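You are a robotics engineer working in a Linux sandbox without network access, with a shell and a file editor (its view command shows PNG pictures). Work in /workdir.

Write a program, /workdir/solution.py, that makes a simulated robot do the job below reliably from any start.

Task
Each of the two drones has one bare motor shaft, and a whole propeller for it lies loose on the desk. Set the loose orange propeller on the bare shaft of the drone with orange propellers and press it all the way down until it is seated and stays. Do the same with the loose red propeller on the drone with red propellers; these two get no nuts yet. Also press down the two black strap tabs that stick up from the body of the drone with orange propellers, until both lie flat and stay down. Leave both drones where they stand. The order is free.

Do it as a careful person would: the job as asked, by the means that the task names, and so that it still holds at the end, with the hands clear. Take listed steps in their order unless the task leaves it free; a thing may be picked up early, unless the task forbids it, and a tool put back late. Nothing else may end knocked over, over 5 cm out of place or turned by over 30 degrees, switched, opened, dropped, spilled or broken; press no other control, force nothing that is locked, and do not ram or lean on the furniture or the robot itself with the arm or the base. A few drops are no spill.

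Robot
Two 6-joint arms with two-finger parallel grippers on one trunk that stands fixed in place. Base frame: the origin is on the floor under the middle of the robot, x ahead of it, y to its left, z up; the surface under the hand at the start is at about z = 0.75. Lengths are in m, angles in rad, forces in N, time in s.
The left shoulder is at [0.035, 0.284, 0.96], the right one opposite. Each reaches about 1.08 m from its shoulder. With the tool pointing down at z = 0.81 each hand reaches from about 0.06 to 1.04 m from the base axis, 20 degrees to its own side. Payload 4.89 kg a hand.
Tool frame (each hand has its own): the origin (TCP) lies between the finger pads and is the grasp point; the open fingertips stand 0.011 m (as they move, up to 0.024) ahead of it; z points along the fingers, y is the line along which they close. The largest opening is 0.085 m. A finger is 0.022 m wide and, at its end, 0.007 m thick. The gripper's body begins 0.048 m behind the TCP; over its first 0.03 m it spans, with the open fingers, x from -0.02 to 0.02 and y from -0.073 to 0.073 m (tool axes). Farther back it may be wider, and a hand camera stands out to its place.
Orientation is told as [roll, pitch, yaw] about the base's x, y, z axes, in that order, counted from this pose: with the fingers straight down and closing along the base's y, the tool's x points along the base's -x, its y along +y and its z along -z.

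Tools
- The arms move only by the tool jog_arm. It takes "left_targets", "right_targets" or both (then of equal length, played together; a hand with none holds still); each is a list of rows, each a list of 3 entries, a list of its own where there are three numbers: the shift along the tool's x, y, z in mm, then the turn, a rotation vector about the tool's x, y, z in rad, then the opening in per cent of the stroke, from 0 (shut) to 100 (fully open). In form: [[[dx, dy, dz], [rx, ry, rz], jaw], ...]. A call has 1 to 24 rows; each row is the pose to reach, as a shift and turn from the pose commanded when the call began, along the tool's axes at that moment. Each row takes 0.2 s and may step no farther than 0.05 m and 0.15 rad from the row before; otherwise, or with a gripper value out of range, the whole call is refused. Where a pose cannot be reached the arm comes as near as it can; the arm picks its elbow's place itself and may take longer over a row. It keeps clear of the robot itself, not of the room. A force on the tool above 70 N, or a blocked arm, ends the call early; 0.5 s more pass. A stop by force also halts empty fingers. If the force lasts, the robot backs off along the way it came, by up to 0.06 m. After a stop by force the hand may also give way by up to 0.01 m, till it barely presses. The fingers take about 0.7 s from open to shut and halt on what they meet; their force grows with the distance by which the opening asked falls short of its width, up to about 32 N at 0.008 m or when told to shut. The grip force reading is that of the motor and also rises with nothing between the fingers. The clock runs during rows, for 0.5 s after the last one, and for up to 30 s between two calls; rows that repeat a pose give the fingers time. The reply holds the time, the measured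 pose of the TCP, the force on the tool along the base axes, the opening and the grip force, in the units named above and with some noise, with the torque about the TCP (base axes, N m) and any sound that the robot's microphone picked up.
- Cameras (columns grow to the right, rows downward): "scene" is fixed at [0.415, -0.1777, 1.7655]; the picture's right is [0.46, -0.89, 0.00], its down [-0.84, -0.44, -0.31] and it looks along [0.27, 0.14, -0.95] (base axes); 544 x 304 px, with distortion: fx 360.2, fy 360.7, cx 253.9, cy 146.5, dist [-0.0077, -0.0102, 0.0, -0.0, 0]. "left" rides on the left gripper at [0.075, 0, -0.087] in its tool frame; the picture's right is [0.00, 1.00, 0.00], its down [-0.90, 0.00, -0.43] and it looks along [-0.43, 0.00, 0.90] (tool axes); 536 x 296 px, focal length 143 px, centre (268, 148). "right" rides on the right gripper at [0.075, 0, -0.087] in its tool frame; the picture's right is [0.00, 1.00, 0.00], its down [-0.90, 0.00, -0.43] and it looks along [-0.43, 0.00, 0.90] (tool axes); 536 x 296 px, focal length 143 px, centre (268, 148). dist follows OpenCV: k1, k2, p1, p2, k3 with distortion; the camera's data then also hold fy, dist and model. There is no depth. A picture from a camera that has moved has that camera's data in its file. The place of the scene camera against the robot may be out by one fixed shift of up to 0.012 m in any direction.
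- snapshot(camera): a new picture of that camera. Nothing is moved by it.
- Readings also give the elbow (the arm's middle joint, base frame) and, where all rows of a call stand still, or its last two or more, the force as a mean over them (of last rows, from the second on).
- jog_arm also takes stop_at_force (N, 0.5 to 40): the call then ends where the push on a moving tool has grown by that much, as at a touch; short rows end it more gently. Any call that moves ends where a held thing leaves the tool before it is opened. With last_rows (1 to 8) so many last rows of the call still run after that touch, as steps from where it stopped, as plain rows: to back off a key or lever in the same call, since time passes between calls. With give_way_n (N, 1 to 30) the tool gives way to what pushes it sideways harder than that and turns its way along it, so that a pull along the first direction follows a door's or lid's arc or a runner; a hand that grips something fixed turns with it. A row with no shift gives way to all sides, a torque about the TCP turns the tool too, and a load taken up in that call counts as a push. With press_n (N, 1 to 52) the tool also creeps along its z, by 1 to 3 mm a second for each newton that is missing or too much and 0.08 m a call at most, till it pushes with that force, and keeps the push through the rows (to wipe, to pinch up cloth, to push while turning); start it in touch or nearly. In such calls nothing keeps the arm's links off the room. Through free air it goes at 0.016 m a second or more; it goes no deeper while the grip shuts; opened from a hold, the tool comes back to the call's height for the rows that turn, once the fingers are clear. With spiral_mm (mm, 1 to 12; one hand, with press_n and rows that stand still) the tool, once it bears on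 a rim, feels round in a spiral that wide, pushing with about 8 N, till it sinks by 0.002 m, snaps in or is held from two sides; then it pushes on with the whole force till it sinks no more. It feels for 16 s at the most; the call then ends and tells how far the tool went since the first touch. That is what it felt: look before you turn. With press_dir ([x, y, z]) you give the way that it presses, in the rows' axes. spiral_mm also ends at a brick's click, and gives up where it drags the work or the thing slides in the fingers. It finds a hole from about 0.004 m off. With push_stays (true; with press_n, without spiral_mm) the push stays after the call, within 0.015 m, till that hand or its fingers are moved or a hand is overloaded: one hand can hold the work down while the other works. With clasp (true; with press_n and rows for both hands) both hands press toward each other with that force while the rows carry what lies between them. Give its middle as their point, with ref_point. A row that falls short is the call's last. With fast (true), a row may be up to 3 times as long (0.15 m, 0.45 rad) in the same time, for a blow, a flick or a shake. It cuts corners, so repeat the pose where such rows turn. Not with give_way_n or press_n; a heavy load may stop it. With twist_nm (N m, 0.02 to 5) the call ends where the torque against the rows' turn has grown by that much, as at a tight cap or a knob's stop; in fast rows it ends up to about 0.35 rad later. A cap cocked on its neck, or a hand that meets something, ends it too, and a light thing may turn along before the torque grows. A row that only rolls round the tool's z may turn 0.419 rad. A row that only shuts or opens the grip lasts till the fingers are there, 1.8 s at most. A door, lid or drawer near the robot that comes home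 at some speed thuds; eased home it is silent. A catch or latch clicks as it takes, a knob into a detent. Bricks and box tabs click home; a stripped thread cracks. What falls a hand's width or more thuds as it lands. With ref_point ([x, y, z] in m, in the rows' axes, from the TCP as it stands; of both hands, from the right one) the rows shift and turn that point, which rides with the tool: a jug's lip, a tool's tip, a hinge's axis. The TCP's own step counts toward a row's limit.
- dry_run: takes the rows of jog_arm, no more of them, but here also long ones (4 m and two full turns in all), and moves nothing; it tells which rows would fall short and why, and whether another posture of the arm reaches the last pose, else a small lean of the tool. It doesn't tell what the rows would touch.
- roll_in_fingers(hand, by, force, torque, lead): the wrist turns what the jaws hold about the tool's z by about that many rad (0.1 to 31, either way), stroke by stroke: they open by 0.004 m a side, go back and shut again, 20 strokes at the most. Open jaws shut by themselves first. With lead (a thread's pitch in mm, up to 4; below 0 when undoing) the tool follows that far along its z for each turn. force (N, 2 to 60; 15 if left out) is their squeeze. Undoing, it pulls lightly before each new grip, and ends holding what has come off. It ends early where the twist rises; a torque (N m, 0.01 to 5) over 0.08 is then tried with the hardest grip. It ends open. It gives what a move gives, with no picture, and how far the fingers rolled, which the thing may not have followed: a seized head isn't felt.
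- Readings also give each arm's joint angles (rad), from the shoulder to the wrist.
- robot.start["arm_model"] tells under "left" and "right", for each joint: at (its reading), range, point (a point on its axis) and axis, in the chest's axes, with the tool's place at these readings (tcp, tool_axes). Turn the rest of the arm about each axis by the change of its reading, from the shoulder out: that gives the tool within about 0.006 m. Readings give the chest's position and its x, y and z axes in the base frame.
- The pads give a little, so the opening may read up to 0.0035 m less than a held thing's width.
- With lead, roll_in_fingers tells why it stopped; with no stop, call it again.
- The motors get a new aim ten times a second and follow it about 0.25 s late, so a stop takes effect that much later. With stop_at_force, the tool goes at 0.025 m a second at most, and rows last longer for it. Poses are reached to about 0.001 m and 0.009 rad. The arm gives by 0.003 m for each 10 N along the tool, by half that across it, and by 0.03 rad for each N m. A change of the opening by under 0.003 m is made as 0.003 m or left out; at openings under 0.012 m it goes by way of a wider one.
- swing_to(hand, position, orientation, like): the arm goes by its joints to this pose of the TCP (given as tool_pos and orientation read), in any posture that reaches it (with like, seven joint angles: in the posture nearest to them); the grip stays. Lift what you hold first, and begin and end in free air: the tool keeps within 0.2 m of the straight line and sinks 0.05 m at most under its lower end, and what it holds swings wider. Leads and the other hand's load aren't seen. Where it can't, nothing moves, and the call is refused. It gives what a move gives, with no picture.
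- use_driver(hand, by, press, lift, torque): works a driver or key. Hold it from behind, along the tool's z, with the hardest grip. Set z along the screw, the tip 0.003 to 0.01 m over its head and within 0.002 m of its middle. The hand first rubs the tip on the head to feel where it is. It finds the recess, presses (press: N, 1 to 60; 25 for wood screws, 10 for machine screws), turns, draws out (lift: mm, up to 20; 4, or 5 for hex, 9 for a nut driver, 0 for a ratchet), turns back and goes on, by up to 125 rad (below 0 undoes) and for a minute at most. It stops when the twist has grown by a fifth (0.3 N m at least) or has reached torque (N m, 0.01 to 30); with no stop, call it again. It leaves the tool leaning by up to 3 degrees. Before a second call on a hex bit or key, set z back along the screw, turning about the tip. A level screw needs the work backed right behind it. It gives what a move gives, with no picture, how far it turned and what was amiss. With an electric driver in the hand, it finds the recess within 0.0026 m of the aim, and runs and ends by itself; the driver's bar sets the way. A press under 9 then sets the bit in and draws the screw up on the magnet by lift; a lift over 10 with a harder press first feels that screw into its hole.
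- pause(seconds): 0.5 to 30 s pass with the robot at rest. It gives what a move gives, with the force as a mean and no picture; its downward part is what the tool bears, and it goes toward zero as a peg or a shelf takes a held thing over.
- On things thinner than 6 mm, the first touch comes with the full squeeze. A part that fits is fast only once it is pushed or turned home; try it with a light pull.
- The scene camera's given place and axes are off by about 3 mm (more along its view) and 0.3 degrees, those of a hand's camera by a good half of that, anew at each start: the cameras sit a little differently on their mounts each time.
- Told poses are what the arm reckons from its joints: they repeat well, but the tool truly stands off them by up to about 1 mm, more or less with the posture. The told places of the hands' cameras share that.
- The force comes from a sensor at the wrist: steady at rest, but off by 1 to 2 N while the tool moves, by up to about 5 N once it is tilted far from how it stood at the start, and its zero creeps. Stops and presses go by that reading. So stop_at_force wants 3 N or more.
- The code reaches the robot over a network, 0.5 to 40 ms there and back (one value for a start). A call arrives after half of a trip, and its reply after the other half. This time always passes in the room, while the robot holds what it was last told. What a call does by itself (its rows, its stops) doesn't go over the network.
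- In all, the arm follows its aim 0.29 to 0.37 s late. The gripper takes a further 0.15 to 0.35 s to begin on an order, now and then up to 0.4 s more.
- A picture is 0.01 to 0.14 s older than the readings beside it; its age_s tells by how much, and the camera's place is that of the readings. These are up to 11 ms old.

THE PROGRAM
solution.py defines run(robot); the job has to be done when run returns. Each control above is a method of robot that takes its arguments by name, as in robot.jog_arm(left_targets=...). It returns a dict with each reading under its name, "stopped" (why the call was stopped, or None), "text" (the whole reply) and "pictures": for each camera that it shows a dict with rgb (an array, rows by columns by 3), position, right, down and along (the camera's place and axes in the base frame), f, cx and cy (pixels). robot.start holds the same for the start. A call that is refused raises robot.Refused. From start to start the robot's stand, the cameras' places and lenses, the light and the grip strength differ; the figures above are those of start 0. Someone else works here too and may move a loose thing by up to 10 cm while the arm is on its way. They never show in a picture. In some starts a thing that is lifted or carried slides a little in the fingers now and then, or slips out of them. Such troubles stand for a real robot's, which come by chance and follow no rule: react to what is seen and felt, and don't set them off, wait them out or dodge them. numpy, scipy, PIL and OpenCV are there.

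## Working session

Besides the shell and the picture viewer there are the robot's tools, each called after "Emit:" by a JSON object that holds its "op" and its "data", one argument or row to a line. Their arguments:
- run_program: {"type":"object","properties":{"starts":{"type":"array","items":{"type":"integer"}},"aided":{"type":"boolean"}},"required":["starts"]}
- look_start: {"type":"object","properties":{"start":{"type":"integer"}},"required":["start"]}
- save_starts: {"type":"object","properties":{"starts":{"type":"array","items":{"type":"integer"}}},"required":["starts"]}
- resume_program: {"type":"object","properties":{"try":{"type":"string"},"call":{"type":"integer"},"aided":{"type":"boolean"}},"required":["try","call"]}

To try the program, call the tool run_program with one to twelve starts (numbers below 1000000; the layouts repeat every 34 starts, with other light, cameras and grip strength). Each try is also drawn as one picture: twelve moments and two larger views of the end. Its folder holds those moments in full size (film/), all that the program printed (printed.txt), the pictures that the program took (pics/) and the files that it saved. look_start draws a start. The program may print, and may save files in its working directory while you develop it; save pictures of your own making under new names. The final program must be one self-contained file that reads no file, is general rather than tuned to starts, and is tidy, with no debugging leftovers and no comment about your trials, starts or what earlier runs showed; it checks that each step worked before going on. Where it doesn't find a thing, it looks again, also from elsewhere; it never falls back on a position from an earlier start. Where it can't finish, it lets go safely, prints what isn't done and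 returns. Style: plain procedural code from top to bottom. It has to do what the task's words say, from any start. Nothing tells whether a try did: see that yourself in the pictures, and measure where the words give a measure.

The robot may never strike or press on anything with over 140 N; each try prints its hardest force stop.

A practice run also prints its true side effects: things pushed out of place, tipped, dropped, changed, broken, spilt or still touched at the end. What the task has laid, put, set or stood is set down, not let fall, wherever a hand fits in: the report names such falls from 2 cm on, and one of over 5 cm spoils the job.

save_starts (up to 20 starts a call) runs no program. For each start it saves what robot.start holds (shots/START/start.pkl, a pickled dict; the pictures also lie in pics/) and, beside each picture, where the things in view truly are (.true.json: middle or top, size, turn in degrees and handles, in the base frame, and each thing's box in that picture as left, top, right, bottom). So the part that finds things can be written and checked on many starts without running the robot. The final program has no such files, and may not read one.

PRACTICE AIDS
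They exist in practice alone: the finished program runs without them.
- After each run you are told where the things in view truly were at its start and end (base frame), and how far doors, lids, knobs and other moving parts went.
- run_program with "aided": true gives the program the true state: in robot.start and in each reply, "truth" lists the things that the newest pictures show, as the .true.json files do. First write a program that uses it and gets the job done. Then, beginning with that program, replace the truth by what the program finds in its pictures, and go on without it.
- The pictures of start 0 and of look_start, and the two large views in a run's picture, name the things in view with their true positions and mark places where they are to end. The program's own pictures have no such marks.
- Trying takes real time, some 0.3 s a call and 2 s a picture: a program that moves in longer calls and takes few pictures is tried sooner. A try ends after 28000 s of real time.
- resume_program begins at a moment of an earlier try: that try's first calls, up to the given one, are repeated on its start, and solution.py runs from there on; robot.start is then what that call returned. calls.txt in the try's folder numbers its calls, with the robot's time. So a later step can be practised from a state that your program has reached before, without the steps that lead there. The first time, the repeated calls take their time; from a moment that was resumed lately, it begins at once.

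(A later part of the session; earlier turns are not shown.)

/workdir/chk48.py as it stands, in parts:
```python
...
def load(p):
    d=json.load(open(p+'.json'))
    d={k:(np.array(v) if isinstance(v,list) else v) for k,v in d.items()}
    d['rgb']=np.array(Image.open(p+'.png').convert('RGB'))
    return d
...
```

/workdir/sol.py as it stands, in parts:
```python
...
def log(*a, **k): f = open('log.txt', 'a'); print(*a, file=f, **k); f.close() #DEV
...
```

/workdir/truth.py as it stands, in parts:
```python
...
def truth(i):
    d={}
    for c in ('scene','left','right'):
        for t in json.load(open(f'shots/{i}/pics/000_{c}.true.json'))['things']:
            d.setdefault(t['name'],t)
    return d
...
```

```bash
cd /workdir && diff sol_v8pre.py sol.py | head -400
```

```text
504,505c504,511
< def lies_free(pose, site):
<     return clearance(pose, site) > BLADE_LENGTH + 0.005
---
> def is_open(place, site):
>     """Whether a propeller with its hub at this place is clear of the drones, however it is turned."""
>     return clearance(place, site) > BLADE_LENGTH + 0.005
> 
> 
> def gap_of(pose, site):
>     """How far the tips and edges of a propeller's blades are from the drones, at the least."""
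>     return clearance(placed(pose[[0, 1, 5]], BLADES), site).min() - 0.011
524c530
<             if lies_free((x, y), site):
---
>             if is_open((x, y), site):
566,567c572,575
< def grasps(pose, site):
<     """The ways to take a propeller's hub with one blade between the fingers: first those with room, then the nearest.
---
> def grasp_yaws(pose, site):
>     """The turns of the hand that put a blade between the fingers, across from where it leans; the easiest first."""
>     outline = [(ahead, side * half_width, 0.0) for side in (-1, 1)
>                for ahead, half_width in ((-0.023, 0.015), (0.005, 0.024), (0.03, 0.03), (0.06, 0.0))]
569,575c577
<     The hand leans over the gap across from that blade (blade = -1), which holds best, or over the blade itself (1).
<     """
<     ways = []
<     for sixth in range(6):
<         yaw, blade = wrapped(pose[5] + sixth * np.pi / 3 + TWIST[site.colour]), (-1) ** sixth
<         half_widths = [(-0.017 + 0.006 * blade, 0.015), (0.005, 0.024), (0.03, 0.03), (0.06, 0.0)]
<         outline = [(ahead, side * half_width, 0.0) for side in (-1, 1) for ahead, half_width in half_widths]
---
>     def trouble(yaw):
577,579c579,582
<         if abs(yaw) < 2.7:
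<             ways.append(SimpleNamespace(yaw=yaw, blade=blade, room=room))
<     return sorted(ways, key=lambda way: strain(pose, way.yaw) + 300 * max(0.0, 0.02 - way.room))
---
>         return strain(pose, yaw) + 300 * max(0.0, 0.02 - room)
> 
>     yaws = wrapped(pose[5] + np.radians([0, 120, 240]) + np.pi + TWIST[site.colour])
>     return sorted(yaws[np.abs(yaws) < 2.7], key=trouble)
597,603c600,602
< def pinch_hub(arm, pose, grasp, needs_hole):
<     """Shuts the leaning fingers' corner on a loose propeller's hub; gives the height of what it lies on, or None.
< 
<     The hand steers by the hub's hole. Unless it needs that, it keeps to the pose where the hole does not show.
<     """
<     yaw, ahead = grasp.yaw, heading(grasp.yaw)
<     beside_blade = 0.013 * grasp.blade * ahead
---
> def pinch_hub(arm, pose, yaw):
>     """Shuts the leaning fingers' corner on a flat propeller's hub; gives the height of what it lies on, or None."""
>     ahead = heading(yaw)
605c604
<     if travel_to(arm, *leaning_at(pose[:3] + beside_blade + 0.024 * UP, yaw), stop_at_force=5):
---
>     if travel_to(arm, *leaning_at(pose[:3] - 0.013 * ahead + 0.024 * UP, yaw), stop_at_force=5):
607,608c606,607
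<     hole = hole_in(look(arm), pose[:3], 0.008)
<     if hole is None and needs_hole:
---
>     hub = hole_in(look(arm), pose[:3], 0.008)
>     if hub is None:
610,611c609
<     hub = pose[:3] if hole is None else hole
<     touched = move_to(arm, *leaning_at(at_height(hub + beside_blade, DESK - 0.008), yaw), step=0.003, stop_at_force=4)
---
>     touched = move_to(arm, *leaning_at(at_height(hub - 0.013 * ahead, DESK - 0.008), yaw), step=0.003, stop_at_force=4)
613c611
<     hole = hole_in(look(arm), at_height(hub, floor + HUB_HALF_HEIGHT), 0.004)
---
>     hub = hole_in(look(arm), at_height(hub, floor + HUB_HALF_HEIGHT), 0.004)
615c613
<     if not touched or floor > DESK + 0.009 or hole is None and needs_hole:
---
>     if not touched or floor > DESK + 0.009 or hub is None:
617,622c615,616
<     hub = hub if hole is None else hole
<     set_fingers(arm, 20)
<     # Fingers that already squeeze the blade would push the propeller along instead of sliding to its hub.
<     if reading(arm, 'grip_force') < 5:
<         move_to(arm, *leaning_at(at_height(hub + 0.001 * ahead, floor + 0.002), yaw), step=0.002)
<     else: log('  early squeeze', reading(arm, 'grip_width'), reading(arm, 'grip_force')) #DEV
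---
>     arm.opening = 20.0
>     move_to(arm, *leaning_at(at_height(hub + 0.001 * ahead, floor + 0.002), yaw), step=0.002)
629c623
< def pick_up(arm, pose, grasp):
---
> def pick_up(arm, pose, yaw):
631c625
<     floor = pinch_hub(arm, pose, grasp, needs_hole=True)
---
>     floor = pinch_hub(arm, pose, yaw)
634c628
<         expected = at_height(corner_of(arm) + 0.003 * heading(grasp.yaw), floor + HUB_HALF_HEIGHT)
---
>         expected = at_height(corner_of(arm) + 0.003 * heading(yaw), floor + HUB_HALF_HEIGHT)
639c633
<             log('  held', np.round(1000 * (hole - corner_of(arm)) @ np.array([heading(grasp.yaw), UP]).T, 1), reading(arm, 'grip_width'), reading(arm, 'grip_force')) #DEV
---
>             log('  held', np.round(1000 * (hole - corner_of(arm)) @ np.array([heading(yaw), UP]).T, 1), reading(arm, 'grip_width'), reading(arm, 'grip_force')) #DEV
641c635
<         move_to(arm, position, grasp.yaw, LEAN, step=0.005, stop_at_force=4)
---
>         move_to(arm, position, yaw, LEAN, step=0.005, stop_at_force=4)
735,745c729,771
< def move_by_hub(arm, pose, grasp, place, site, drones):
<     """Draws a propeller that lies against a drone away from it and sets it down at a place."""
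<     if pinch_hub(arm, pose, grasp, needs_hole=False) is not None:
<         log('  by hub', round(grasp.yaw, 2), grasp.blade, round(grasp.room, 3), reading(arm, 'grip_width'), reading(arm, 'grip_force'), reading(arm, 'force')) #DEV
<         ways = 0.04 * heading(np.arange(16) * np.pi / 8)
<         away = ways[np.argmax(clearance(pose[:3] + ways, site))]
<         if reading(arm, 'grip_width') > 0.01 and not shift(arm, away + 0.012 * UP, 0.005, stop_at_force=3):
<             put_down(arm, place, grasp.yaw, drones)
<             return
<     log('  by hub failed', round(grasp.yaw, 2), grasp.blade, round(grasp.room, 3), corner_of(arm)[2], (arm.state['stopped'] or '')[:50]) #DEV
<     let_go(arm)
---
> def blade_holds(pose, site):
>     """The ways to put the upright fingers to both sides of one of a propeller's blades, the roomiest first."""
>     holds = []
>     for point in tilted(pose[None], BLADES).reshape(3, -1, 3)[:, 3]:
>         angle = np.arctan2(point[1] - pose[1], point[0] - pose[0])
>         outline = placed([*point[:2], angle], [(u, v, 0.0) for u in (-0.011, 0.011) for v in (-0.021, 0.021)])
>         holds.append(SimpleNamespace(point=point, angle=angle, outline=outline, room=clearance(outline, site).min()))
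>     return sorted(holds, key=lambda hold: -min(hold.room, 0.02) - 0.003 * np.cos(hold.angle - site.outward))
> 
> 
> def way_out(points, angles, place, site):
>     """The level direction among these that takes the points clear of the drones soonest, and best toward a place."""
>     ways = heading(angles)
>     paths = points + np.linspace(0.005, 0.05, 10)[:, None, None, None] * ways[:, None]
>     # A blade slides over a drone's arm, but not past its motor.
>     crowding = np.maximum(0.015 - clearance(paths, site), 0) + 3 * np.maximum(0.025 - apart(paths, site.motor), 0)
>     return ways[np.argmin((crowding ** 2).sum((0, 2)) + 0.02 * apart(paths[-1].mean(1), place))]
> 
> 
> def drag_clear(arm, pose, hold, place, site):
>     """Draws a propeller along the desk with its blade loose between the fingers, so never straight along that."""
>     points = np.r_[tilted(pose[None], BLADES)[0], hold.outline]
>     way = way_out(points, hold.angle + np.radians(np.arange(30, 331, 10)), place, site)
>     length = 0.02
>     while length < 0.06 and gap_of(pose + np.r_[length * way, 0, 0, 0], site) < 0.007:
>         length += 0.0025
>     log('  drag', round(np.degrees(np.arctan2(way[1], way[0]))), round(np.degrees(hold.angle)), round(length, 3)) #DEV
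>     shift(arm, 0.0015 * UP)
>     shift(arm, length * way, 0.005, stop_at_force=3)
> 
> 
> def lift_clear(arm, pose, hold, place, site):
>     """Lifts a propeller by the blade in the fingers, first drawing it out if it lies low, and sets it down."""
>     way = way_out(tilted(pose[None], BLADES)[0], np.radians(np.arange(0, 360, 10)), place, site)
>     draw = 0.02 * way + 0.012 * UP if pose[2] < MOUNTED_HEIGHT - 0.003 else 0.012 * UP
>     # A blade that is not held by its edges rolls in the fingers, and then another one hangs down.
>     rise = SHAFT_TIP + 0.01 - DESK + (0.0 if reading(arm, 'grip_width') > 0.012 else 0.055)
>     start, yaw = reading(arm, 'tool_pos'), wrapped(hold.angle, np.pi)
>     above = start + (place[:3] - pose[:3]) * [1, 1, 0] + rise * UP
>     log('  lift', np.round(draw, 3), round(np.degrees(hold.angle))) #DEV
>     for position in (start + draw, at_height(start + draw, above[2]), above, at_height(above, DESK + FINGERTIP)):
>         if move_to(arm, position, yaw, step=0.005, stop_at_force=3):
>             break
748,755c774,779
< def move_by_blade(arm, pose, place, site):
<     """Pinches the freest blade of a propeller that is caught on a drone and sets the propeller down at a place."""
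<     blades = tilted(pose[None], BLADES).reshape(3, -1, 3)[:, -2]
<     ways = (blades - pose[:3]) * [1, 1, 0]
<     ways /= np.linalg.norm(ways, axis=1, keepdims=True)
<     room = np.minimum(clearance(blades, site), 0.03)
<     best = np.argmax(room + 0.012 * ways @ heading(site.outward) - 0.3 * blades[:, 2])
<     blade, yaw = blades[best], wrapped(np.arctan2(ways[best, 1], ways[best, 0]), np.pi)
---
> def move_clear(arm, pose, place, site, failures):
>     """Takes a propeller that lies on or near a drone away from it by one of its blades."""
>     holds = blade_holds(pose, site)
>     holds = holds[:1] + [hold for hold in holds[1:] if hold.room > 0]
>     hold = holds[failures // 2 % len(holds)]
>     yaw = wrapped(hold.angle, np.pi)
757,770c781,794
<     if not travel_to(arm, blade + (0.025 + FINGERTIP) * UP, yaw, stop_at_force=4):
<         move_to(arm, blade + (FINGERTIP - 0.016) * UP, yaw, step=0.003, stop_at_force=3)
<         set_fingers(arm, 8)
<         if reading(arm, 'grip_force') < 10:
<             set_fingers(arm, 0)
<         log('  blade', np.round(blade, 3), 'taken', reading(arm, 'tool_pos')[2], reading(arm, 'grip_width'), reading(arm, 'force'), reading(arm, 'grip_force')) #DEV
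<         # A blade that is not held by its edges rolls in the fingers, and then another one hangs down.
<         hanging = 0.0 if reading(arm, 'grip_width') > 0.012 else 0.055
<         lifted = reading(arm, 'tool_pos') + (SHAFT_TIP + 0.01 - DESK + hanging) * UP
<         above = lifted + (place[:3] - pose[:3]) * [1, 1, 0]
<         if not (move_to(arm, lifted, yaw, step=0.005, stop_at_force=3)
<                 or move_to(arm, above, yaw, step=0.01, stop_at_force=3)):
<             move_to(arm, at_height(above, DESK + FINGERTIP), yaw, step=0.005, stop_at_force=3)
<         log('  set down', reading(arm, 'tool_pos'), reading(arm, 'grip_width'), (arm.state['stopped'] or '')[30:50]) #DEV
---
>     if not travel_to(arm, hold.point + (0.025 + FINGERTIP) * UP, yaw, stop_at_force=4):
>         low = pose[2] < DESK + 0.03
>         depth = at_height(hold.point, DESK - 0.005 if low else hold.point[2] - 0.016)
>         move_to(arm, depth + FINGERTIP * UP, yaw, step=0.003, stop_at_force=3)
>         set_fingers(arm, 15)
>         log('  blade', np.round(hold.point, 3), round(hold.room, 3), 'taken', reading(arm, 'tool_pos')[2], reading(arm, 'grip_width'), reading(arm, 'force'), reading(arm, 'grip_force')) #DEV
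>         # The fingers get no hold on a blade that lies flat; squeezing it would only turn the propeller over.
>         if reading(arm, 'grip_force') < 5 and reading(arm, 'tool_pos')[2] - FINGERTIP < DESK + 0.009:
>             drag_clear(arm, pose, hold, place, site)
>         else:
>             set_fingers(arm, 8)
>             if reading(arm, 'grip_force') < 10:
>                 set_fingers(arm, 0)
>             lift_clear(arm, pose, hold, place, site)
775,783d798
< def move_clear(arm, pose, place, site, drones, failures):
<     """Moves a propeller from beside or on top of a drone to a free place, by its hub if the hand can get at that."""
<     roomy = [grasp for grasp in grasps(pose, site) if grasp.room > 0.002]
<     if roomy and pose[2] < DESK + 0.025 and failures % 4 < 3:
<         move_by_hub(arm, pose, roomy[failures % len(roomy)], place, site, drones)
<     else:
<         move_by_blade(arm, pose, place, site)
< 
< 
786c801
<     bare = pose = free_place = None
---
>     bare = pose = first_place = None
794c809
<         if free_place is None:
---
>         if first_place is None:
797c812
<         last_seen, pose = pose, find_propeller(arms, site, site.motor if free_place is None else free_place)
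---
>         last_seen, pose = pose, find_propeller(arms, site, site.motor if first_place is None else first_place)
800a816,817
>         first_place = pose[:3] if first_place is None else first_place
>         free_place = first_place if is_open(first_place, site) else site.motor + 0.16 * heading(site.outward)
813,816c830,831
<         if not lies_free(pose, site):
<             known = free_place is not None and lies_free(free_place, site)
<             place = free_place if known else site.motor + 0.16 * heading(site.outward)
<             move_clear(arm, pose, place, site, drones, failures)
---
>         if gap_of(pose, site) < 0:
>             move_clear(arm, pose, free_place, site, failures)
822,824c837,839
<         choices = [grasp for grasp in grasps(pose, site) if grasp.blade < 0]
<         grasp = choices[failures // 2 % len(choices)]
<         grip = pick_up(arm, pose, grasp)
---
>         yaws = grasp_yaws(pose, site)
>         yaw = yaws[failures // 2 % len(yaws)]
>         grip = pick_up(arm, pose, yaw)
827,828c842
<         free_place = pose if free_place is None else free_place
<         if DROPS: drop(arm, shaft + (0.007 + HUB_HALF_HEIGHT) * UP - tool_axes([0, LEAN, site.yaw]) @ grip, site.yaw, drones, pose, grip, colour); continue #DEV
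---
>         if DROPS: drop(arm, shaft + (0.007 + HUB_HALF_HEIGHT) * UP - tool_axes([0, LEAN, site.yaw]) @ grip, site.yaw, drones, free_place, grip, colour); continue #DEV
830c844
<             put_down(arm, free_place, grasp.yaw, drones)
---
>             put_down(arm, free_place, yaw, drones)
```

```bash
cd /workdir && cat e205.py; echo ------; cat e202.py; echo -----; cat mk.sh fin.sh
```

```text
ATTEMPTS = 30
NAME = {'orange': AMBER, 'red': RED}
MOT = {'orange': 'amber drone nose port motor', 'red': 'red drone nose starboard motor'}
class Done(Exception): pass
CUR = {'watch': False}
def drop(arm, over, yaw, drones, pose, grip, colour):
    d = DROPS.pop(0)
    if d is None:
        put_down(arm, pose, reading(arm, 'orientation')[2], drones); raise Done
    shaft = at_height(over + tool_axes([0, LEAN, yaw]) @ grip, SHAFT_TIP)
    fwd = shaft - pose[:3]; fwd[2] = 0; fwd /= np.linalg.norm(fwd)
    if carry(arm, *peering_at(shaft + d[0] * fwd + d[1] * np.cross(UP, fwd), yaw), drones): log('REAL SLIP')
    set_fingers(arm, 24); rise_to(arm, TRAVEL_HEIGHT)
    look(arm); log('DROP', d, colour, tru(NAME[colour]))
_jog = jog
def jog(arm, shifts, turns=None, **options):
    s = _jog(arm, shifts, turns, **options)
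    if CUR['watch']:
        import sys
        f = sys._getframe(1)
        while f.f_code.co_name not in ('lift_clear', 'drag_clear', 'move_clear'): f = f.f_back
        if reading(arm, 'tool_pos')[2] < TRAVEL_HEIGHT - 0.005 or CUR['m'] is None:
            look(arm); m = np.array(tru(MOT[CUR['colour']])[0])
            moved = 0 if CUR['m'] is None else 1000 * apart(m, CUR['m']); CUR['m'] = m
            log('     %s:%d z %.3f w %.4f %s' % (f.f_code.co_name, f.f_lineno, reading(arm, 'tool_pos')[2], reading(arm, 'grip_width'), 'STOP' if s else ''), tru(NAME[CUR['colour']]), 'MOVED %.0f' % moved if moved > 1.9 else '')
    return s
_mc = move_clear
def move_clear(arm, pose, place, site, failures):
    CUR.update(watch=True, m=None, colour=site.colour); log('RESCUE')
    _mc(arm, pose, place, site, failures)
    CUR['watch'] = False
_fd = find_drone
def find_drone(arms, colour, drones):
    old = drones[colour].pose if colour in drones else None
    d = _fd(arms, colour, drones)
    if d and old is not None and (apart(d.pose, old) > 0.004 or abs(d.pose[2] - old[2]) > 0.04): log('  DRONE MOVED', np.round(d.pose - old, 3))
    return d
def run(robot):
    arms = setup(robot); drones = {}
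    rng = np.random.default_rng(int(abs(robot.start['left_tool_pos'][0]) * 1e6) + int(robot.start['pictures']['left']['rgb'].sum()))
    find_drone(arms, 'orange', drones); find_drone(arms, 'red', drones)
    for colour in ('orange', 'red'):
        DROPS[:] = [(round(rng.uniform(-0.012, 0.02), 3), round(rng.uniform(-0.006, 0.006), 3)) for _ in range(4)]
        try: print(colour, fit_propeller(arms, colour, drones), len(DROPS))
        except Done: print(colour, 'all rescued')
    for arm in arms.values(): park(arm)
------
ATTEMPTS = 30
NAME = {'orange': AMBER, 'red': RED}
MOT = {'orange': 'amber drone nose port motor', 'red': 'red drone nose starboard motor'}
class Done(Exception): pass
CUR = {'watch': False}
def drop(arm, over, yaw, drones, pose, grip, colour):
    d = DROPS.pop(0)
    if d is None:
        put_down(arm, pose, reading(arm, 'orientation')[2], drones); raise Done
    shaft = at_height(over + tool_axes([0, LEAN, yaw]) @ grip, SHAFT_TIP)
    fwd = shaft - pose[:3]; fwd[2] = 0; fwd /= np.linalg.norm(fwd)
    if carry(arm, *peering_at(shaft + d[0] * fwd + d[1] * np.cross(UP, fwd), yaw), drones): log('REAL SLIP')
    set_fingers(arm, 24); rise_to(arm, TRAVEL_HEIGHT)
    look(arm); log('DROP', d, colour, tru(NAME[colour]))
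_jog = jog
def jog(arm, shifts, turns=None, **options):
    s = _jog(arm, shifts, turns, **options)
    if CUR['watch']:
        import sys
        f = sys._getframe(1)
        while f.f_code.co_name not in ('move_by_blade', 'move_by_hub', 'move_clear'): f = f.f_back
        if reading(arm, 'tool_pos')[2] < TRAVEL_HEIGHT - 0.005 or CUR['m'] is None:
            look(arm); m = np.array(tru(MOT[CUR['colour']])[0])
            moved = 0 if CUR['m'] is None else 1000 * apart(m, CUR['m']); CUR['m'] = m
            log('     %s:%d z %.3f w %.4f %s' % (f.f_code.co_name, f.f_lineno, reading(arm, 'tool_pos')[2], reading(arm, 'grip_width'), 'STOP' if s else ''), tru(NAME[CUR['colour']]), 'MOVED %.0f' % moved if moved > 1.9 else '')
    return s
_mc = move_clear
def move_clear(arm, pose, place, site, drones, failures):
    CUR.update(watch=True, m=None, colour=site.colour); log('RESCUE')
    _mc(arm, pose, place, site, drones, failures)
    CUR['watch'] = False
_fd = find_drone
def find_drone(arms, colour, drones):
    old = drones[colour].pose if colour in drones else None
    d = _fd(arms, colour, drones)
    if d and old is not None and (apart(d.pose, old) > 0.004 or abs(d.pose[2] - old[2]) > 0.04): log('  DRONE MOVED', np.round(d.pose - old, 3))
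    return d
def run(robot):
    arms = setup(robot); drones = {}
    rng = np.random.default_rng(int(abs(robot.start['left_tool_pos'][0]) * 1e6) + int(robot.start['pictures']['left']['rgb'].sum()))
    find_drone(arms, 'orange', drones); find_drone(arms, 'red', drones)
    for colour in ('orange', 'red'):
        DROPS[:] = [(round(rng.uniform(-0.012, 0.02), 3), round(rng.uniform(-0.006, 0.006), 3)) for _ in range(4)] + [None]
        try: print(colour, fit_propeller(arms, colour, drones), len(DROPS))
        except Done: print(colour, 'all rescued')
    for arm in arms.values(): park(arm)
-----
#!/bin/bash
# solution = sol.py without run() + experiment
python - "$1" <<'P'
import sys
s=open('/workdir/sol.py').read(); s=s[:s.index('def run(robot)')]
open('/workdir/solution.py','w').write(s+open('/workdir/dev.py').read()+open('/workdir/'+sys.argv[1]).read())
P
#!/bin/bash
grep -v '#DEV' /workdir/sol.py > /workdir/solution.py
python -c "import ast;ast.parse(open('/workdir/solution.py').read())"
```

```bash
cd /workdir && cat dev.py; echo -----; cat hubs.py; echo -----; cat chk48.py; echo ----; cat idx.py; ls runs | tail -60; nproc; ls runs/068_start2 runs/068_start2/pics | head -30
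```

```text
import pickle
np.set_printoptions(precision=4, suppress=True)
K = {}
def look(arm):
    r = arm.robot.snapshot(camera=arm.side)
    for t in r.get('truth') or []: K[t['name']] = t
    return r['pictures'][arm.side]
def setup(robot):
    return {side: SimpleNamespace(robot=robot, side=side, state=robot.start, opening=100.0, parked=False) for side in ('left', 'right')}
def tru(name):
    t = K.get(name, {}); return t.get('centre'), t.get('yaw'), t.get('tilt'), t.get('foot_top_z')
RED = 'red nose starboard propeller'; AMBER = 'amber nose port propeller'
-----
import re,sys,glob,numpy as np
def tr(l):
    m=re.search(r'\(\[(.*?)\], (\S+), (\S+),',l); return np.array(m[1].split(','),float),float(m[2]),float(m[3])
for f in sum([sorted(glob.glob(f'runs/{a}*/log.txt')) for a in sys.argv[1:]],[]):
    for blk in open(f).read().split('RESCUE')[1:]:
        rows=[l for l in blk.split('\n') if 'move_by_hub:' in l]
        if not rows: continue
        by=[l.strip() for l in blk.split('\n') if l.startswith('  by hub')]
        fl=re.findall(r'floor (\S+)',blk)
        p0,y0,t0=tr(rows[0]); p1,y1,t1=tr(rows[-1])
        print(f[5:16],'red' if p0[1]>0 else 'ora','tilt %2d'%t0,fl[0][:6] if fl else '',by[0][7:36] if by else '','| moved %3d'%(1000*np.linalg.norm((p1-p0)[:2])),[(l.split(':')[1][:3],l.split('MOVED')[1]) for l in rows if 'MOVED' in l])
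-----
import json,numpy as np,solution as S,cv2
from PIL import Image
def load(p):
    d=json.load(open(p+'.json'))
    d={k:(np.array(v) if isinstance(v,list) else v) for k,v in d.items()}
    d['rgb']=np.array(Image.open(p+'.png').convert('RGB'))
    return d
if __name__=='__main__':
  for n in ('034','085','095','097','122','145','154'):
    pic=load(f'runs/058_start48/pics/{n}_right')
    red,green,_=S.channels(pic)
    cam=pic['position']
    grid=S.level_grid(S.at_height(cam,S.LOOSE_HEIGHT),0.25,0.45,0.004)
    redness=cv2.blur(S.sample(pic,red-green,grid),(7,7))
    likely=grid[(redness>cv2.blur(redness,(31,31))+4)&S.in_view(pic,grid)]
    likely=likely[(likely[:,1]<-0.28)&(likely[:,1]>-0.5)]
    f=S.propellers_at(pic,likely,S.LOOSE_HEIGHT,2)
    for pose,sc in f:
        bl=S.placed(pose,S.BLADES+S.LOOSE_HEIGHT*S.UP)
        _,g,b=(S.sample(pic,c,bl) for c in S.channels(pic))
        print(n,np.round(pose,3),round(sc,2),S.blade_colour(pic,bl),round(float(np.median((g-b)/(g+b+20))),3),np.round(S.blade_scores(pic,bl[None]),2))
----
import glob,json,numpy as np,sys
for f in sorted(glob.glob(f'runs/{sys.argv[1]}/pics/*.json'),key=lambda f:int(f.split('/')[-1].split('_')[0])):
    n=int(f.split('/')[-1].split('_')[0])
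    if int(sys.argv[2])<=n<=int(sys.argv[3]):
        p=json.load(open(f))['position']; print(n,*np.round(np.array(p)*1000).astype(int),end=' | ')
049_start8
050_start27
050_start28
050_start29
050_start30
050_start31
050_start32
050_start33
050_start34
050_start35
050_start36
051_start23
051_start36
052_start23
052_start27
052_start36
053_start36
054_start36
055_start36
056_start23
056_start35
056_start36
057_start37
057_start38
057_start39
057_start40
057_start41
057_start42
058_start43
058_start44
058_start45
058_start46
058_start47
058_start48
059_start49
059_start50
059_start51
059_start52
059_start53
059_start54
060_start55
060_start56
060_start57
060_start58
060_start59
060_start60
061_start57
062_start57
063_start57
064_start1
064_start2
064_start52
065_start1
065_start2
065_start52
066_start2
067_start2
068_start2
068_start3
068_start52
2
runs/068_start2:
calls.txt
film
film.png
log.txt
pics
printed.txt
solution.py

runs/068_start2/pics:
000_left.json
000_left.png
000_right.json
000_right.png
000_scene.json
000_scene.png
003_right.json
003_right.png
006_right.json
006_right.png
008_right.json
008_right.png
012_left.json
012_left.png
016_right.json
016_right.png
019_right.json
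019_right.png
022_right.json
022_right.png
```

```bash
cd /workdir && grep -h "tilted" runs/0[4-6]*/log.txt | awk '{n=NF; print $(n-1), $(n-2), $n}' | sort -n | awk '{printf "%s/%s/%s  ", $1,$2,$3} END{print ""}' | fold -w 200; grep -c tilted runs/0[4-6]*/log.txt | grep -v ":0"
```

```text
0.29/59/0  0.31/79/1  0.35/80/0  0.35/83/0  0.36/61/0  0.36/67/0  0.36/79/0  0.37/66/0  0.37/67/0  0.38/54/3  0.38/66/0  0.38/67/0  0.38/88/0  0.39/38/3  0.39/46/3  0.39/50/3  0.4/36/3  0.4/37/3  0.4/
39/3  0.4/75/0  0.4/75/0  0.4/78/0  0.4/81/3  0.41/37/3  0.41/39/3  0.42/20/3  0.42/38/3  0.42/41/3  0.42/83/3  0.42/84/3  0.42/90/2  0.43/11/3  0.43/12/3  0.43/25/3  0.43/58/1  0.43/84/1  0.43/86/1  
0.44/10/3  0.44/11/3  0.44/12/3  0.44/13/3  0.44/13/3  0.44/14/3  0.44/16/3  0.44/38/2  0.45/10/3  0.45/10/3  0.45/11/3  0.45/11/3  0.45/11/3  0.45/11/3  0.45/12/3  0.45/14/3  0.45/14/3  0.45/15/3  0.
45/16/3  0.45/17/3  0.45/18/3  0.45/18/3  0.45/19/3  0.45/20/3  0.45/20/3  0.45/21/3  0.45/23/3  0.45/23/3  0.45/23/3  0.45/23/3  0.45/24/3  0.45/28/3  0.45/28/3  0.45/29/3  0.45/67/3  0.45/9/3  0.45/
93/3  0.46/10/3  0.46/11/3  0.46/11/3  0.46/11/3  0.46/12/3  0.46/12/3  0.46/14/3  0.46/15/3  0.46/16/3  0.46/19/3  0.46/20/3  0.46/21/3  0.46/21/3  0.46/24/3  0.46/25/3  0.46/25/3  0.46/25/3  0.46/25
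/3  0.46/25/3  0.46/28/3  0.46/29/3  0.46/30/3  0.46/33/3  0.46/66/3  0.46/78/3  0.46/9/3  0.47/11/3  0.47/12/3  0.47/13/3  0.47/18/3  0.47/19/3  0.47/19/3  0.47/20/3  0.47/20/3  0.47/21/3  0.47/22/3 
 0.47/23/3  0.47/23/3  0.47/24/3  0.47/30/3  0.47/80/0  0.47/9/3  0.48/16/3  0.48/19/3  0.48/21/3  0.48/22/3  0.48/22/3  0.48/23/3  0.48/23/3  0.48/25/3  0.48/25/3  0.48/31/3  0.48/68/0  0.49/20/3  0.
49/87/3  0.5/20/3  0.51/70/0  0.51/70/0  0.51/71/0  0.52/21/3  0.52/67/0  0.52/69/0  0.52/69/0  0.52/70/0  0.53/16/3  0.53/25/3  0.53/31/3  0.53/68/0  0.53/69/0  0.53/69/0  0.54/19/3  0.54/69/0  0.54/
70/0  0.55/25/3  0.55/29/3  0.55/74/2  0.56/41/3  0.56/7/3  0.56/73/2  0.56/73/2  0.56/74/2  0.56/74/2  0.56/80/2  0.56/80/2  0.56/80/2  0.57/11/3  0.57/14/3  0.57/28/3  0.57/73/2  0.57/74/2  0.57/74/
2  0.57/74/2  0.57/74/2  0.57/78/2  0.57/79/2  0.57/80/2  0.57/80/2  0.57/81/2  0.58/18/3  0.58/73/2  0.58/73/2  0.58/74/2  0.59/16/3  0.59/81/2  0.59/81/2  0.6/11/3  0.6/11/3  0.6/23/3  0.6/23/3  0.6
/27/3  0.6/29/3  0.6/3/3  0.6/31/3  0.6/8/3  0.6/80/2  0.61/3/3  0.61/33/3  0.61/4/3  0.61/5/3  0.62/11/3  0.62/13/3  0.62/13/3  0.62/5/3  0.63/12/3  0.63/3/3  0.63/3/3  0.63/6/3  0.63/7/3  0.63/8/3  
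0.63/9/3  0.63/9/3  0.64/16/3  0.64/2/3  0.64/34/3  0.64/40/3  0.64/44/3  0.65/17/3  0.65/17/3  0.65/26/3  0.65/3/3  0.65/3/3  0.65/40/3  0.65/5/3  0.65/6/3  0.66/1/3  0.66/13/3  0.66/16/3  0.66/2/3  
0.66/2/3  0.66/5/3  0.66/5/3  0.66/5/3  0.66/51/3  0.66/6/3  0.66/7/3  0.67/2/3  0.67/2/3  0.67/40/3  0.67/41/3  0.67/43/3  0.67/5/3  0.67/5/3  0.67/9/3  0.68/11/3  0.68/11/3  0.68/45/3  0.68/5/3  0.6
8/9/3  0.69/10/3  0.69/12/3  0.69/13/3  0.69/16/3  0.69/17/3  0.69/22/3  0.69/3/3  0.69/47/3  0.69/49/3  0.69/5/3  0.69/52/3  0.69/6/3  0.69/7/3  0.69/9/3  0.7/11/3  0.7/12/3  0.7/14/3  0.7/20/3  0.7/
25/3  0.7/3/3  0.7/34/3  0.7/5/3  0.7/50/3  0.71/14/3  0.71/15/3  0.71/16/3  0.71/23/3  0.71/3/3  0.71/38/3  0.71/39/3  0.71/43/3  0.71/45/3  0.71/51/3  0.71/7/3  0.71/9/3  0.72/10/3  0.72/16/3  0.72/
42/3  0.72/6/3  0.72/7/3  0.73/11/3  0.73/11/3  0.73/14/3  0.73/25/3  0.73/25/3  0.73/28/3  0.73/30/3  0.73/33/3  0.74/13/3  0.74/15/3  0.74/18/3  0.74/20/3  0.74/36/3  0.74/44/3  0.74/45/3  0.75/1/3 
 0.75/13/3  0.75/13/3  0.75/15/3  0.75/16/3  0.75/22/3  0.76/11/3  0.76/13/3  0.76/13/3  0.76/14/3  0.76/14/3  0.76/15/3  0.76/18/3  0.76/19/3  0.76/35/3  0.76/5/3  0.76/7/3  0.77/10/3  0.77/10/3  0.7
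7/15/3  0.77/34/3  0.77/38/3  0.77/4/3  0.77/5/3  0.77/6/3  0.77/6/3  0.77/6/3  0.77/7/3  0.77/8/3  0.77/8/3  0.78/11/3  0.78/11/3  0.78/13/3  0.78/3/3  0.78/3/3  0.78/34/3  0.78/36/3  0.78/37/3  0.78
/38/3  0.78/39/3  0.78/4/3  0.78/42/3  0.78/5/3  0.78/7/3  0.78/9/3  0.79/1/3  0.79/1/3  0.79/11/3  0.79/11/3  0.79/12/3  0.79/15/3  0.79/18/3  0.79/29/3  0.79/3/3  0.79/39/3  0.79/5/3  0.79/6/3  0.79
/6/3  0.79/7/3  0.79/7/3  0.79/9/3  0.8/1/3  0.8/18/3  0.8/27/3  0.8/31/3  0.8/32/3  0.8/33/3  0.8/5/3  0.8/7/3  0.8/8/3  0.81/10/3  0.81/21/3  0.81/23/3  0.81/27/3  0.81/30/3  0.81/37/3  0.82/2/3  0.
82/31/3  0.82/31/3  0.82/32/3  0.82/32/3  0.82/34/3  0.82/34/3  0.82/36/3  0.82/36/3  0.82/36/3  0.82/41/3  0.83/29/3  0.83/34/3  0.83/4/3  0.83/41/3  0.83/5/3  0.84/27/3  0.84/33/3  0.84/44/3  0.84/5
/3  0.84/7/3  0.84/8/3  0.85/36/3  0.85/4/3  0.85/4/3  0.85/5/3  0.85/6/3  0.86/1/3  0.86/10/3  0.86/2/3  0.86/5/3  0.86/5/3  0.86/5/3  0.86/6/3  
runs/041_start16/log.txt:2
runs/043_start0/log.txt:17
runs/043_start1/log.txt:14
runs/044_start2/log.txt:16
runs/044_start3/log.txt:16
runs/045_start24/log.txt:3
runs/047_start11/log.txt:1
runs/050_start31/log.txt:3
runs/051_start36/log.txt:2
runs/057_start40/log.txt:3
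runs/064_start1/log.txt:20
runs/064_start2/log.txt:37
runs/064_start52/log.txt:21
runs/065_start1/log.txt:16
runs/065_start2/log.txt:39
runs/065_start52/log.txt:21
runs/068_start2/log.txt:117
runs/068_start3/log.txt:33
runs/068_start52/log.txt:26
```

```bash
cd /workdir && cat > triples.py <<'E'
import re,glob,json,pickle,numpy as np
out=[]
for run in sorted(glob.glob('runs/04[3-7]*')+glob.glob('runs/05[017]*')+glob.glob('runs/06[458]*')):
    try: lines=open(run+'/log.txt').read().split('\n')
    except FileNotFoundError: continue
    if not any('tilted' in l for l in lines): continue
    fs=sorted(glob.glob(run+'/pics/*.json'),key=lambda f:int(f.split('/')[-1].split('_')[0]))
    ps=[(f[:-5],np.array(json.load(open(f))['position'])) for f in fs if 'scene' not in f and 'true' not in f]
    ps=[p for p in ps if abs(p[1][2]-1.01)<0.004]
    tr=[];i=0
    while i+2<len(ps):
        a,b,c=(ps[i+k][1] for k in range(3))
        if abs(c[1]-b[1]-0.14)<0.03 and abs((b[1]+c[1])/2-a[1])<0.03: tr.append(ps[i:i+3]); i+=3
        else: i+=1
    n=sum('tilted' in l for l in lines)
    print(run,n,len(tr))
    if n!=len(tr): continue
    dr={};truth={};k=0
    for j,l in enumerate(lines):
        m=re.match(r'\s+drone \[(.*?)\] \[(.*?)\]',l)
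        if m:
            p=np.array(m[1].split(),float); s=np.array(m[2].split(),float)
            if (s>0.45).sum()>=2: dr[p[1]>0]=(p,s)
        m=re.search(r'\(\[(.*?)\], (\S+), (\S+),',l)
        if m:
            p=np.array(m[1].split(','),float); truth[p[1]>0]=(p,float(m[2]),float(m[3]))
        if 'tilted' in l:
            t=tr[k];k+=1
            col=next((re.search(r'propeller (\w+)',x)[1] for x in lines[j:] if x.startswith('  propeller')),None)
            out.append(dict(run=run,pics=[x[0] for x in t],place=(t[1][1]+t[2][1])/2+[0.06,0,0],drones=dict(dr),truth=dict(truth),line=l,colour=col))
pickle.dump(out,open('triples.pkl','wb'));print(len(out))
E
python triples.py
```

```text
runs/043_start0 17 17Traceback (most recent call last):
  File "/workdir/triples.py", line 26, in <module>
    p=np.array(m[1].split(','),float); truth[p[1]>0]=(p,float(m[2]),float(m[3]))
                                                        ~~~~~^^^^^^
ValueError: could not convert string to float: 'np.float32(0.87)'
```

```bash
cd /workdir && sed -i 's/m=re.search(r.\\(\\\[(\.\*?)\\\], (\\S+), (\\S+),.,l)/m=re.search(r"\\(\\[(.*?)\\], ([-\\d.]+), ([-\\d.]+),",l)/' triples.py && grep -n "re.search" triples.py && python triples.py
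```

```text
24:        m=re.search(r"\(\[(.*?)\], ([-\d.]+), ([-\d.]+),",l)
29:            col=next((re.search(r'propeller (\w+)',x)[1] for x in lines[j:] if x.startswith('  propeller')),None)
runs/043_start0 17 17
runs/043_start1 14 14
runs/044_start2 16 16
runs/044_start3 16 16
runs/045_start24 3 3
runs/047_start11 1 1
runs/050_start31 3 3
runs/051_start36 2 2
runs/057_start40 3 3
runs/064_start1 20 20
runs/064_start2 37 35
runs/064_start52 21 20
runs/065_start1 16 16
runs/065_start2 39 37
runs/065_start52 21 17
runs/068_start2 117 115
runs/068_start3 33 33
runs/068_start52 26 24
144
```

```bash
cd /workdir && sed -i 's/if abs(c\[1\]-b\[1\]-0.14)<0.03 and abs((b\[1\]+c\[1\])\/2-a\[1\])<0.03:/if c[1]-b[1]>0.05 and b[1]<a[1]<c[1]+0.01:/' triples.py && python triples.py && python - <<'E'
import pickle,numpy as np
T=pickle.load(open('/workdir/triples.pkl','rb'))
print(len(T))
E
```

```text
runs/043_start0 17 17
runs/043_start1 14 14
runs/044_start2 16 16
runs/044_start3 16 16
runs/045_start24 3 3
runs/047_start11 1 1
runs/050_start31 3 3
runs/051_start36 2 2
runs/057_start40 3 3
runs/064_start1 20 20
runs/064_start2 37 37
runs/064_start52 21 21
runs/065_start1 16 16
runs/065_start2 39 39
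runs/065_start52 21 21
runs/068_start2 117 117
runs/068_start3 33 33
runs/068_start52 26 26
405
405
```

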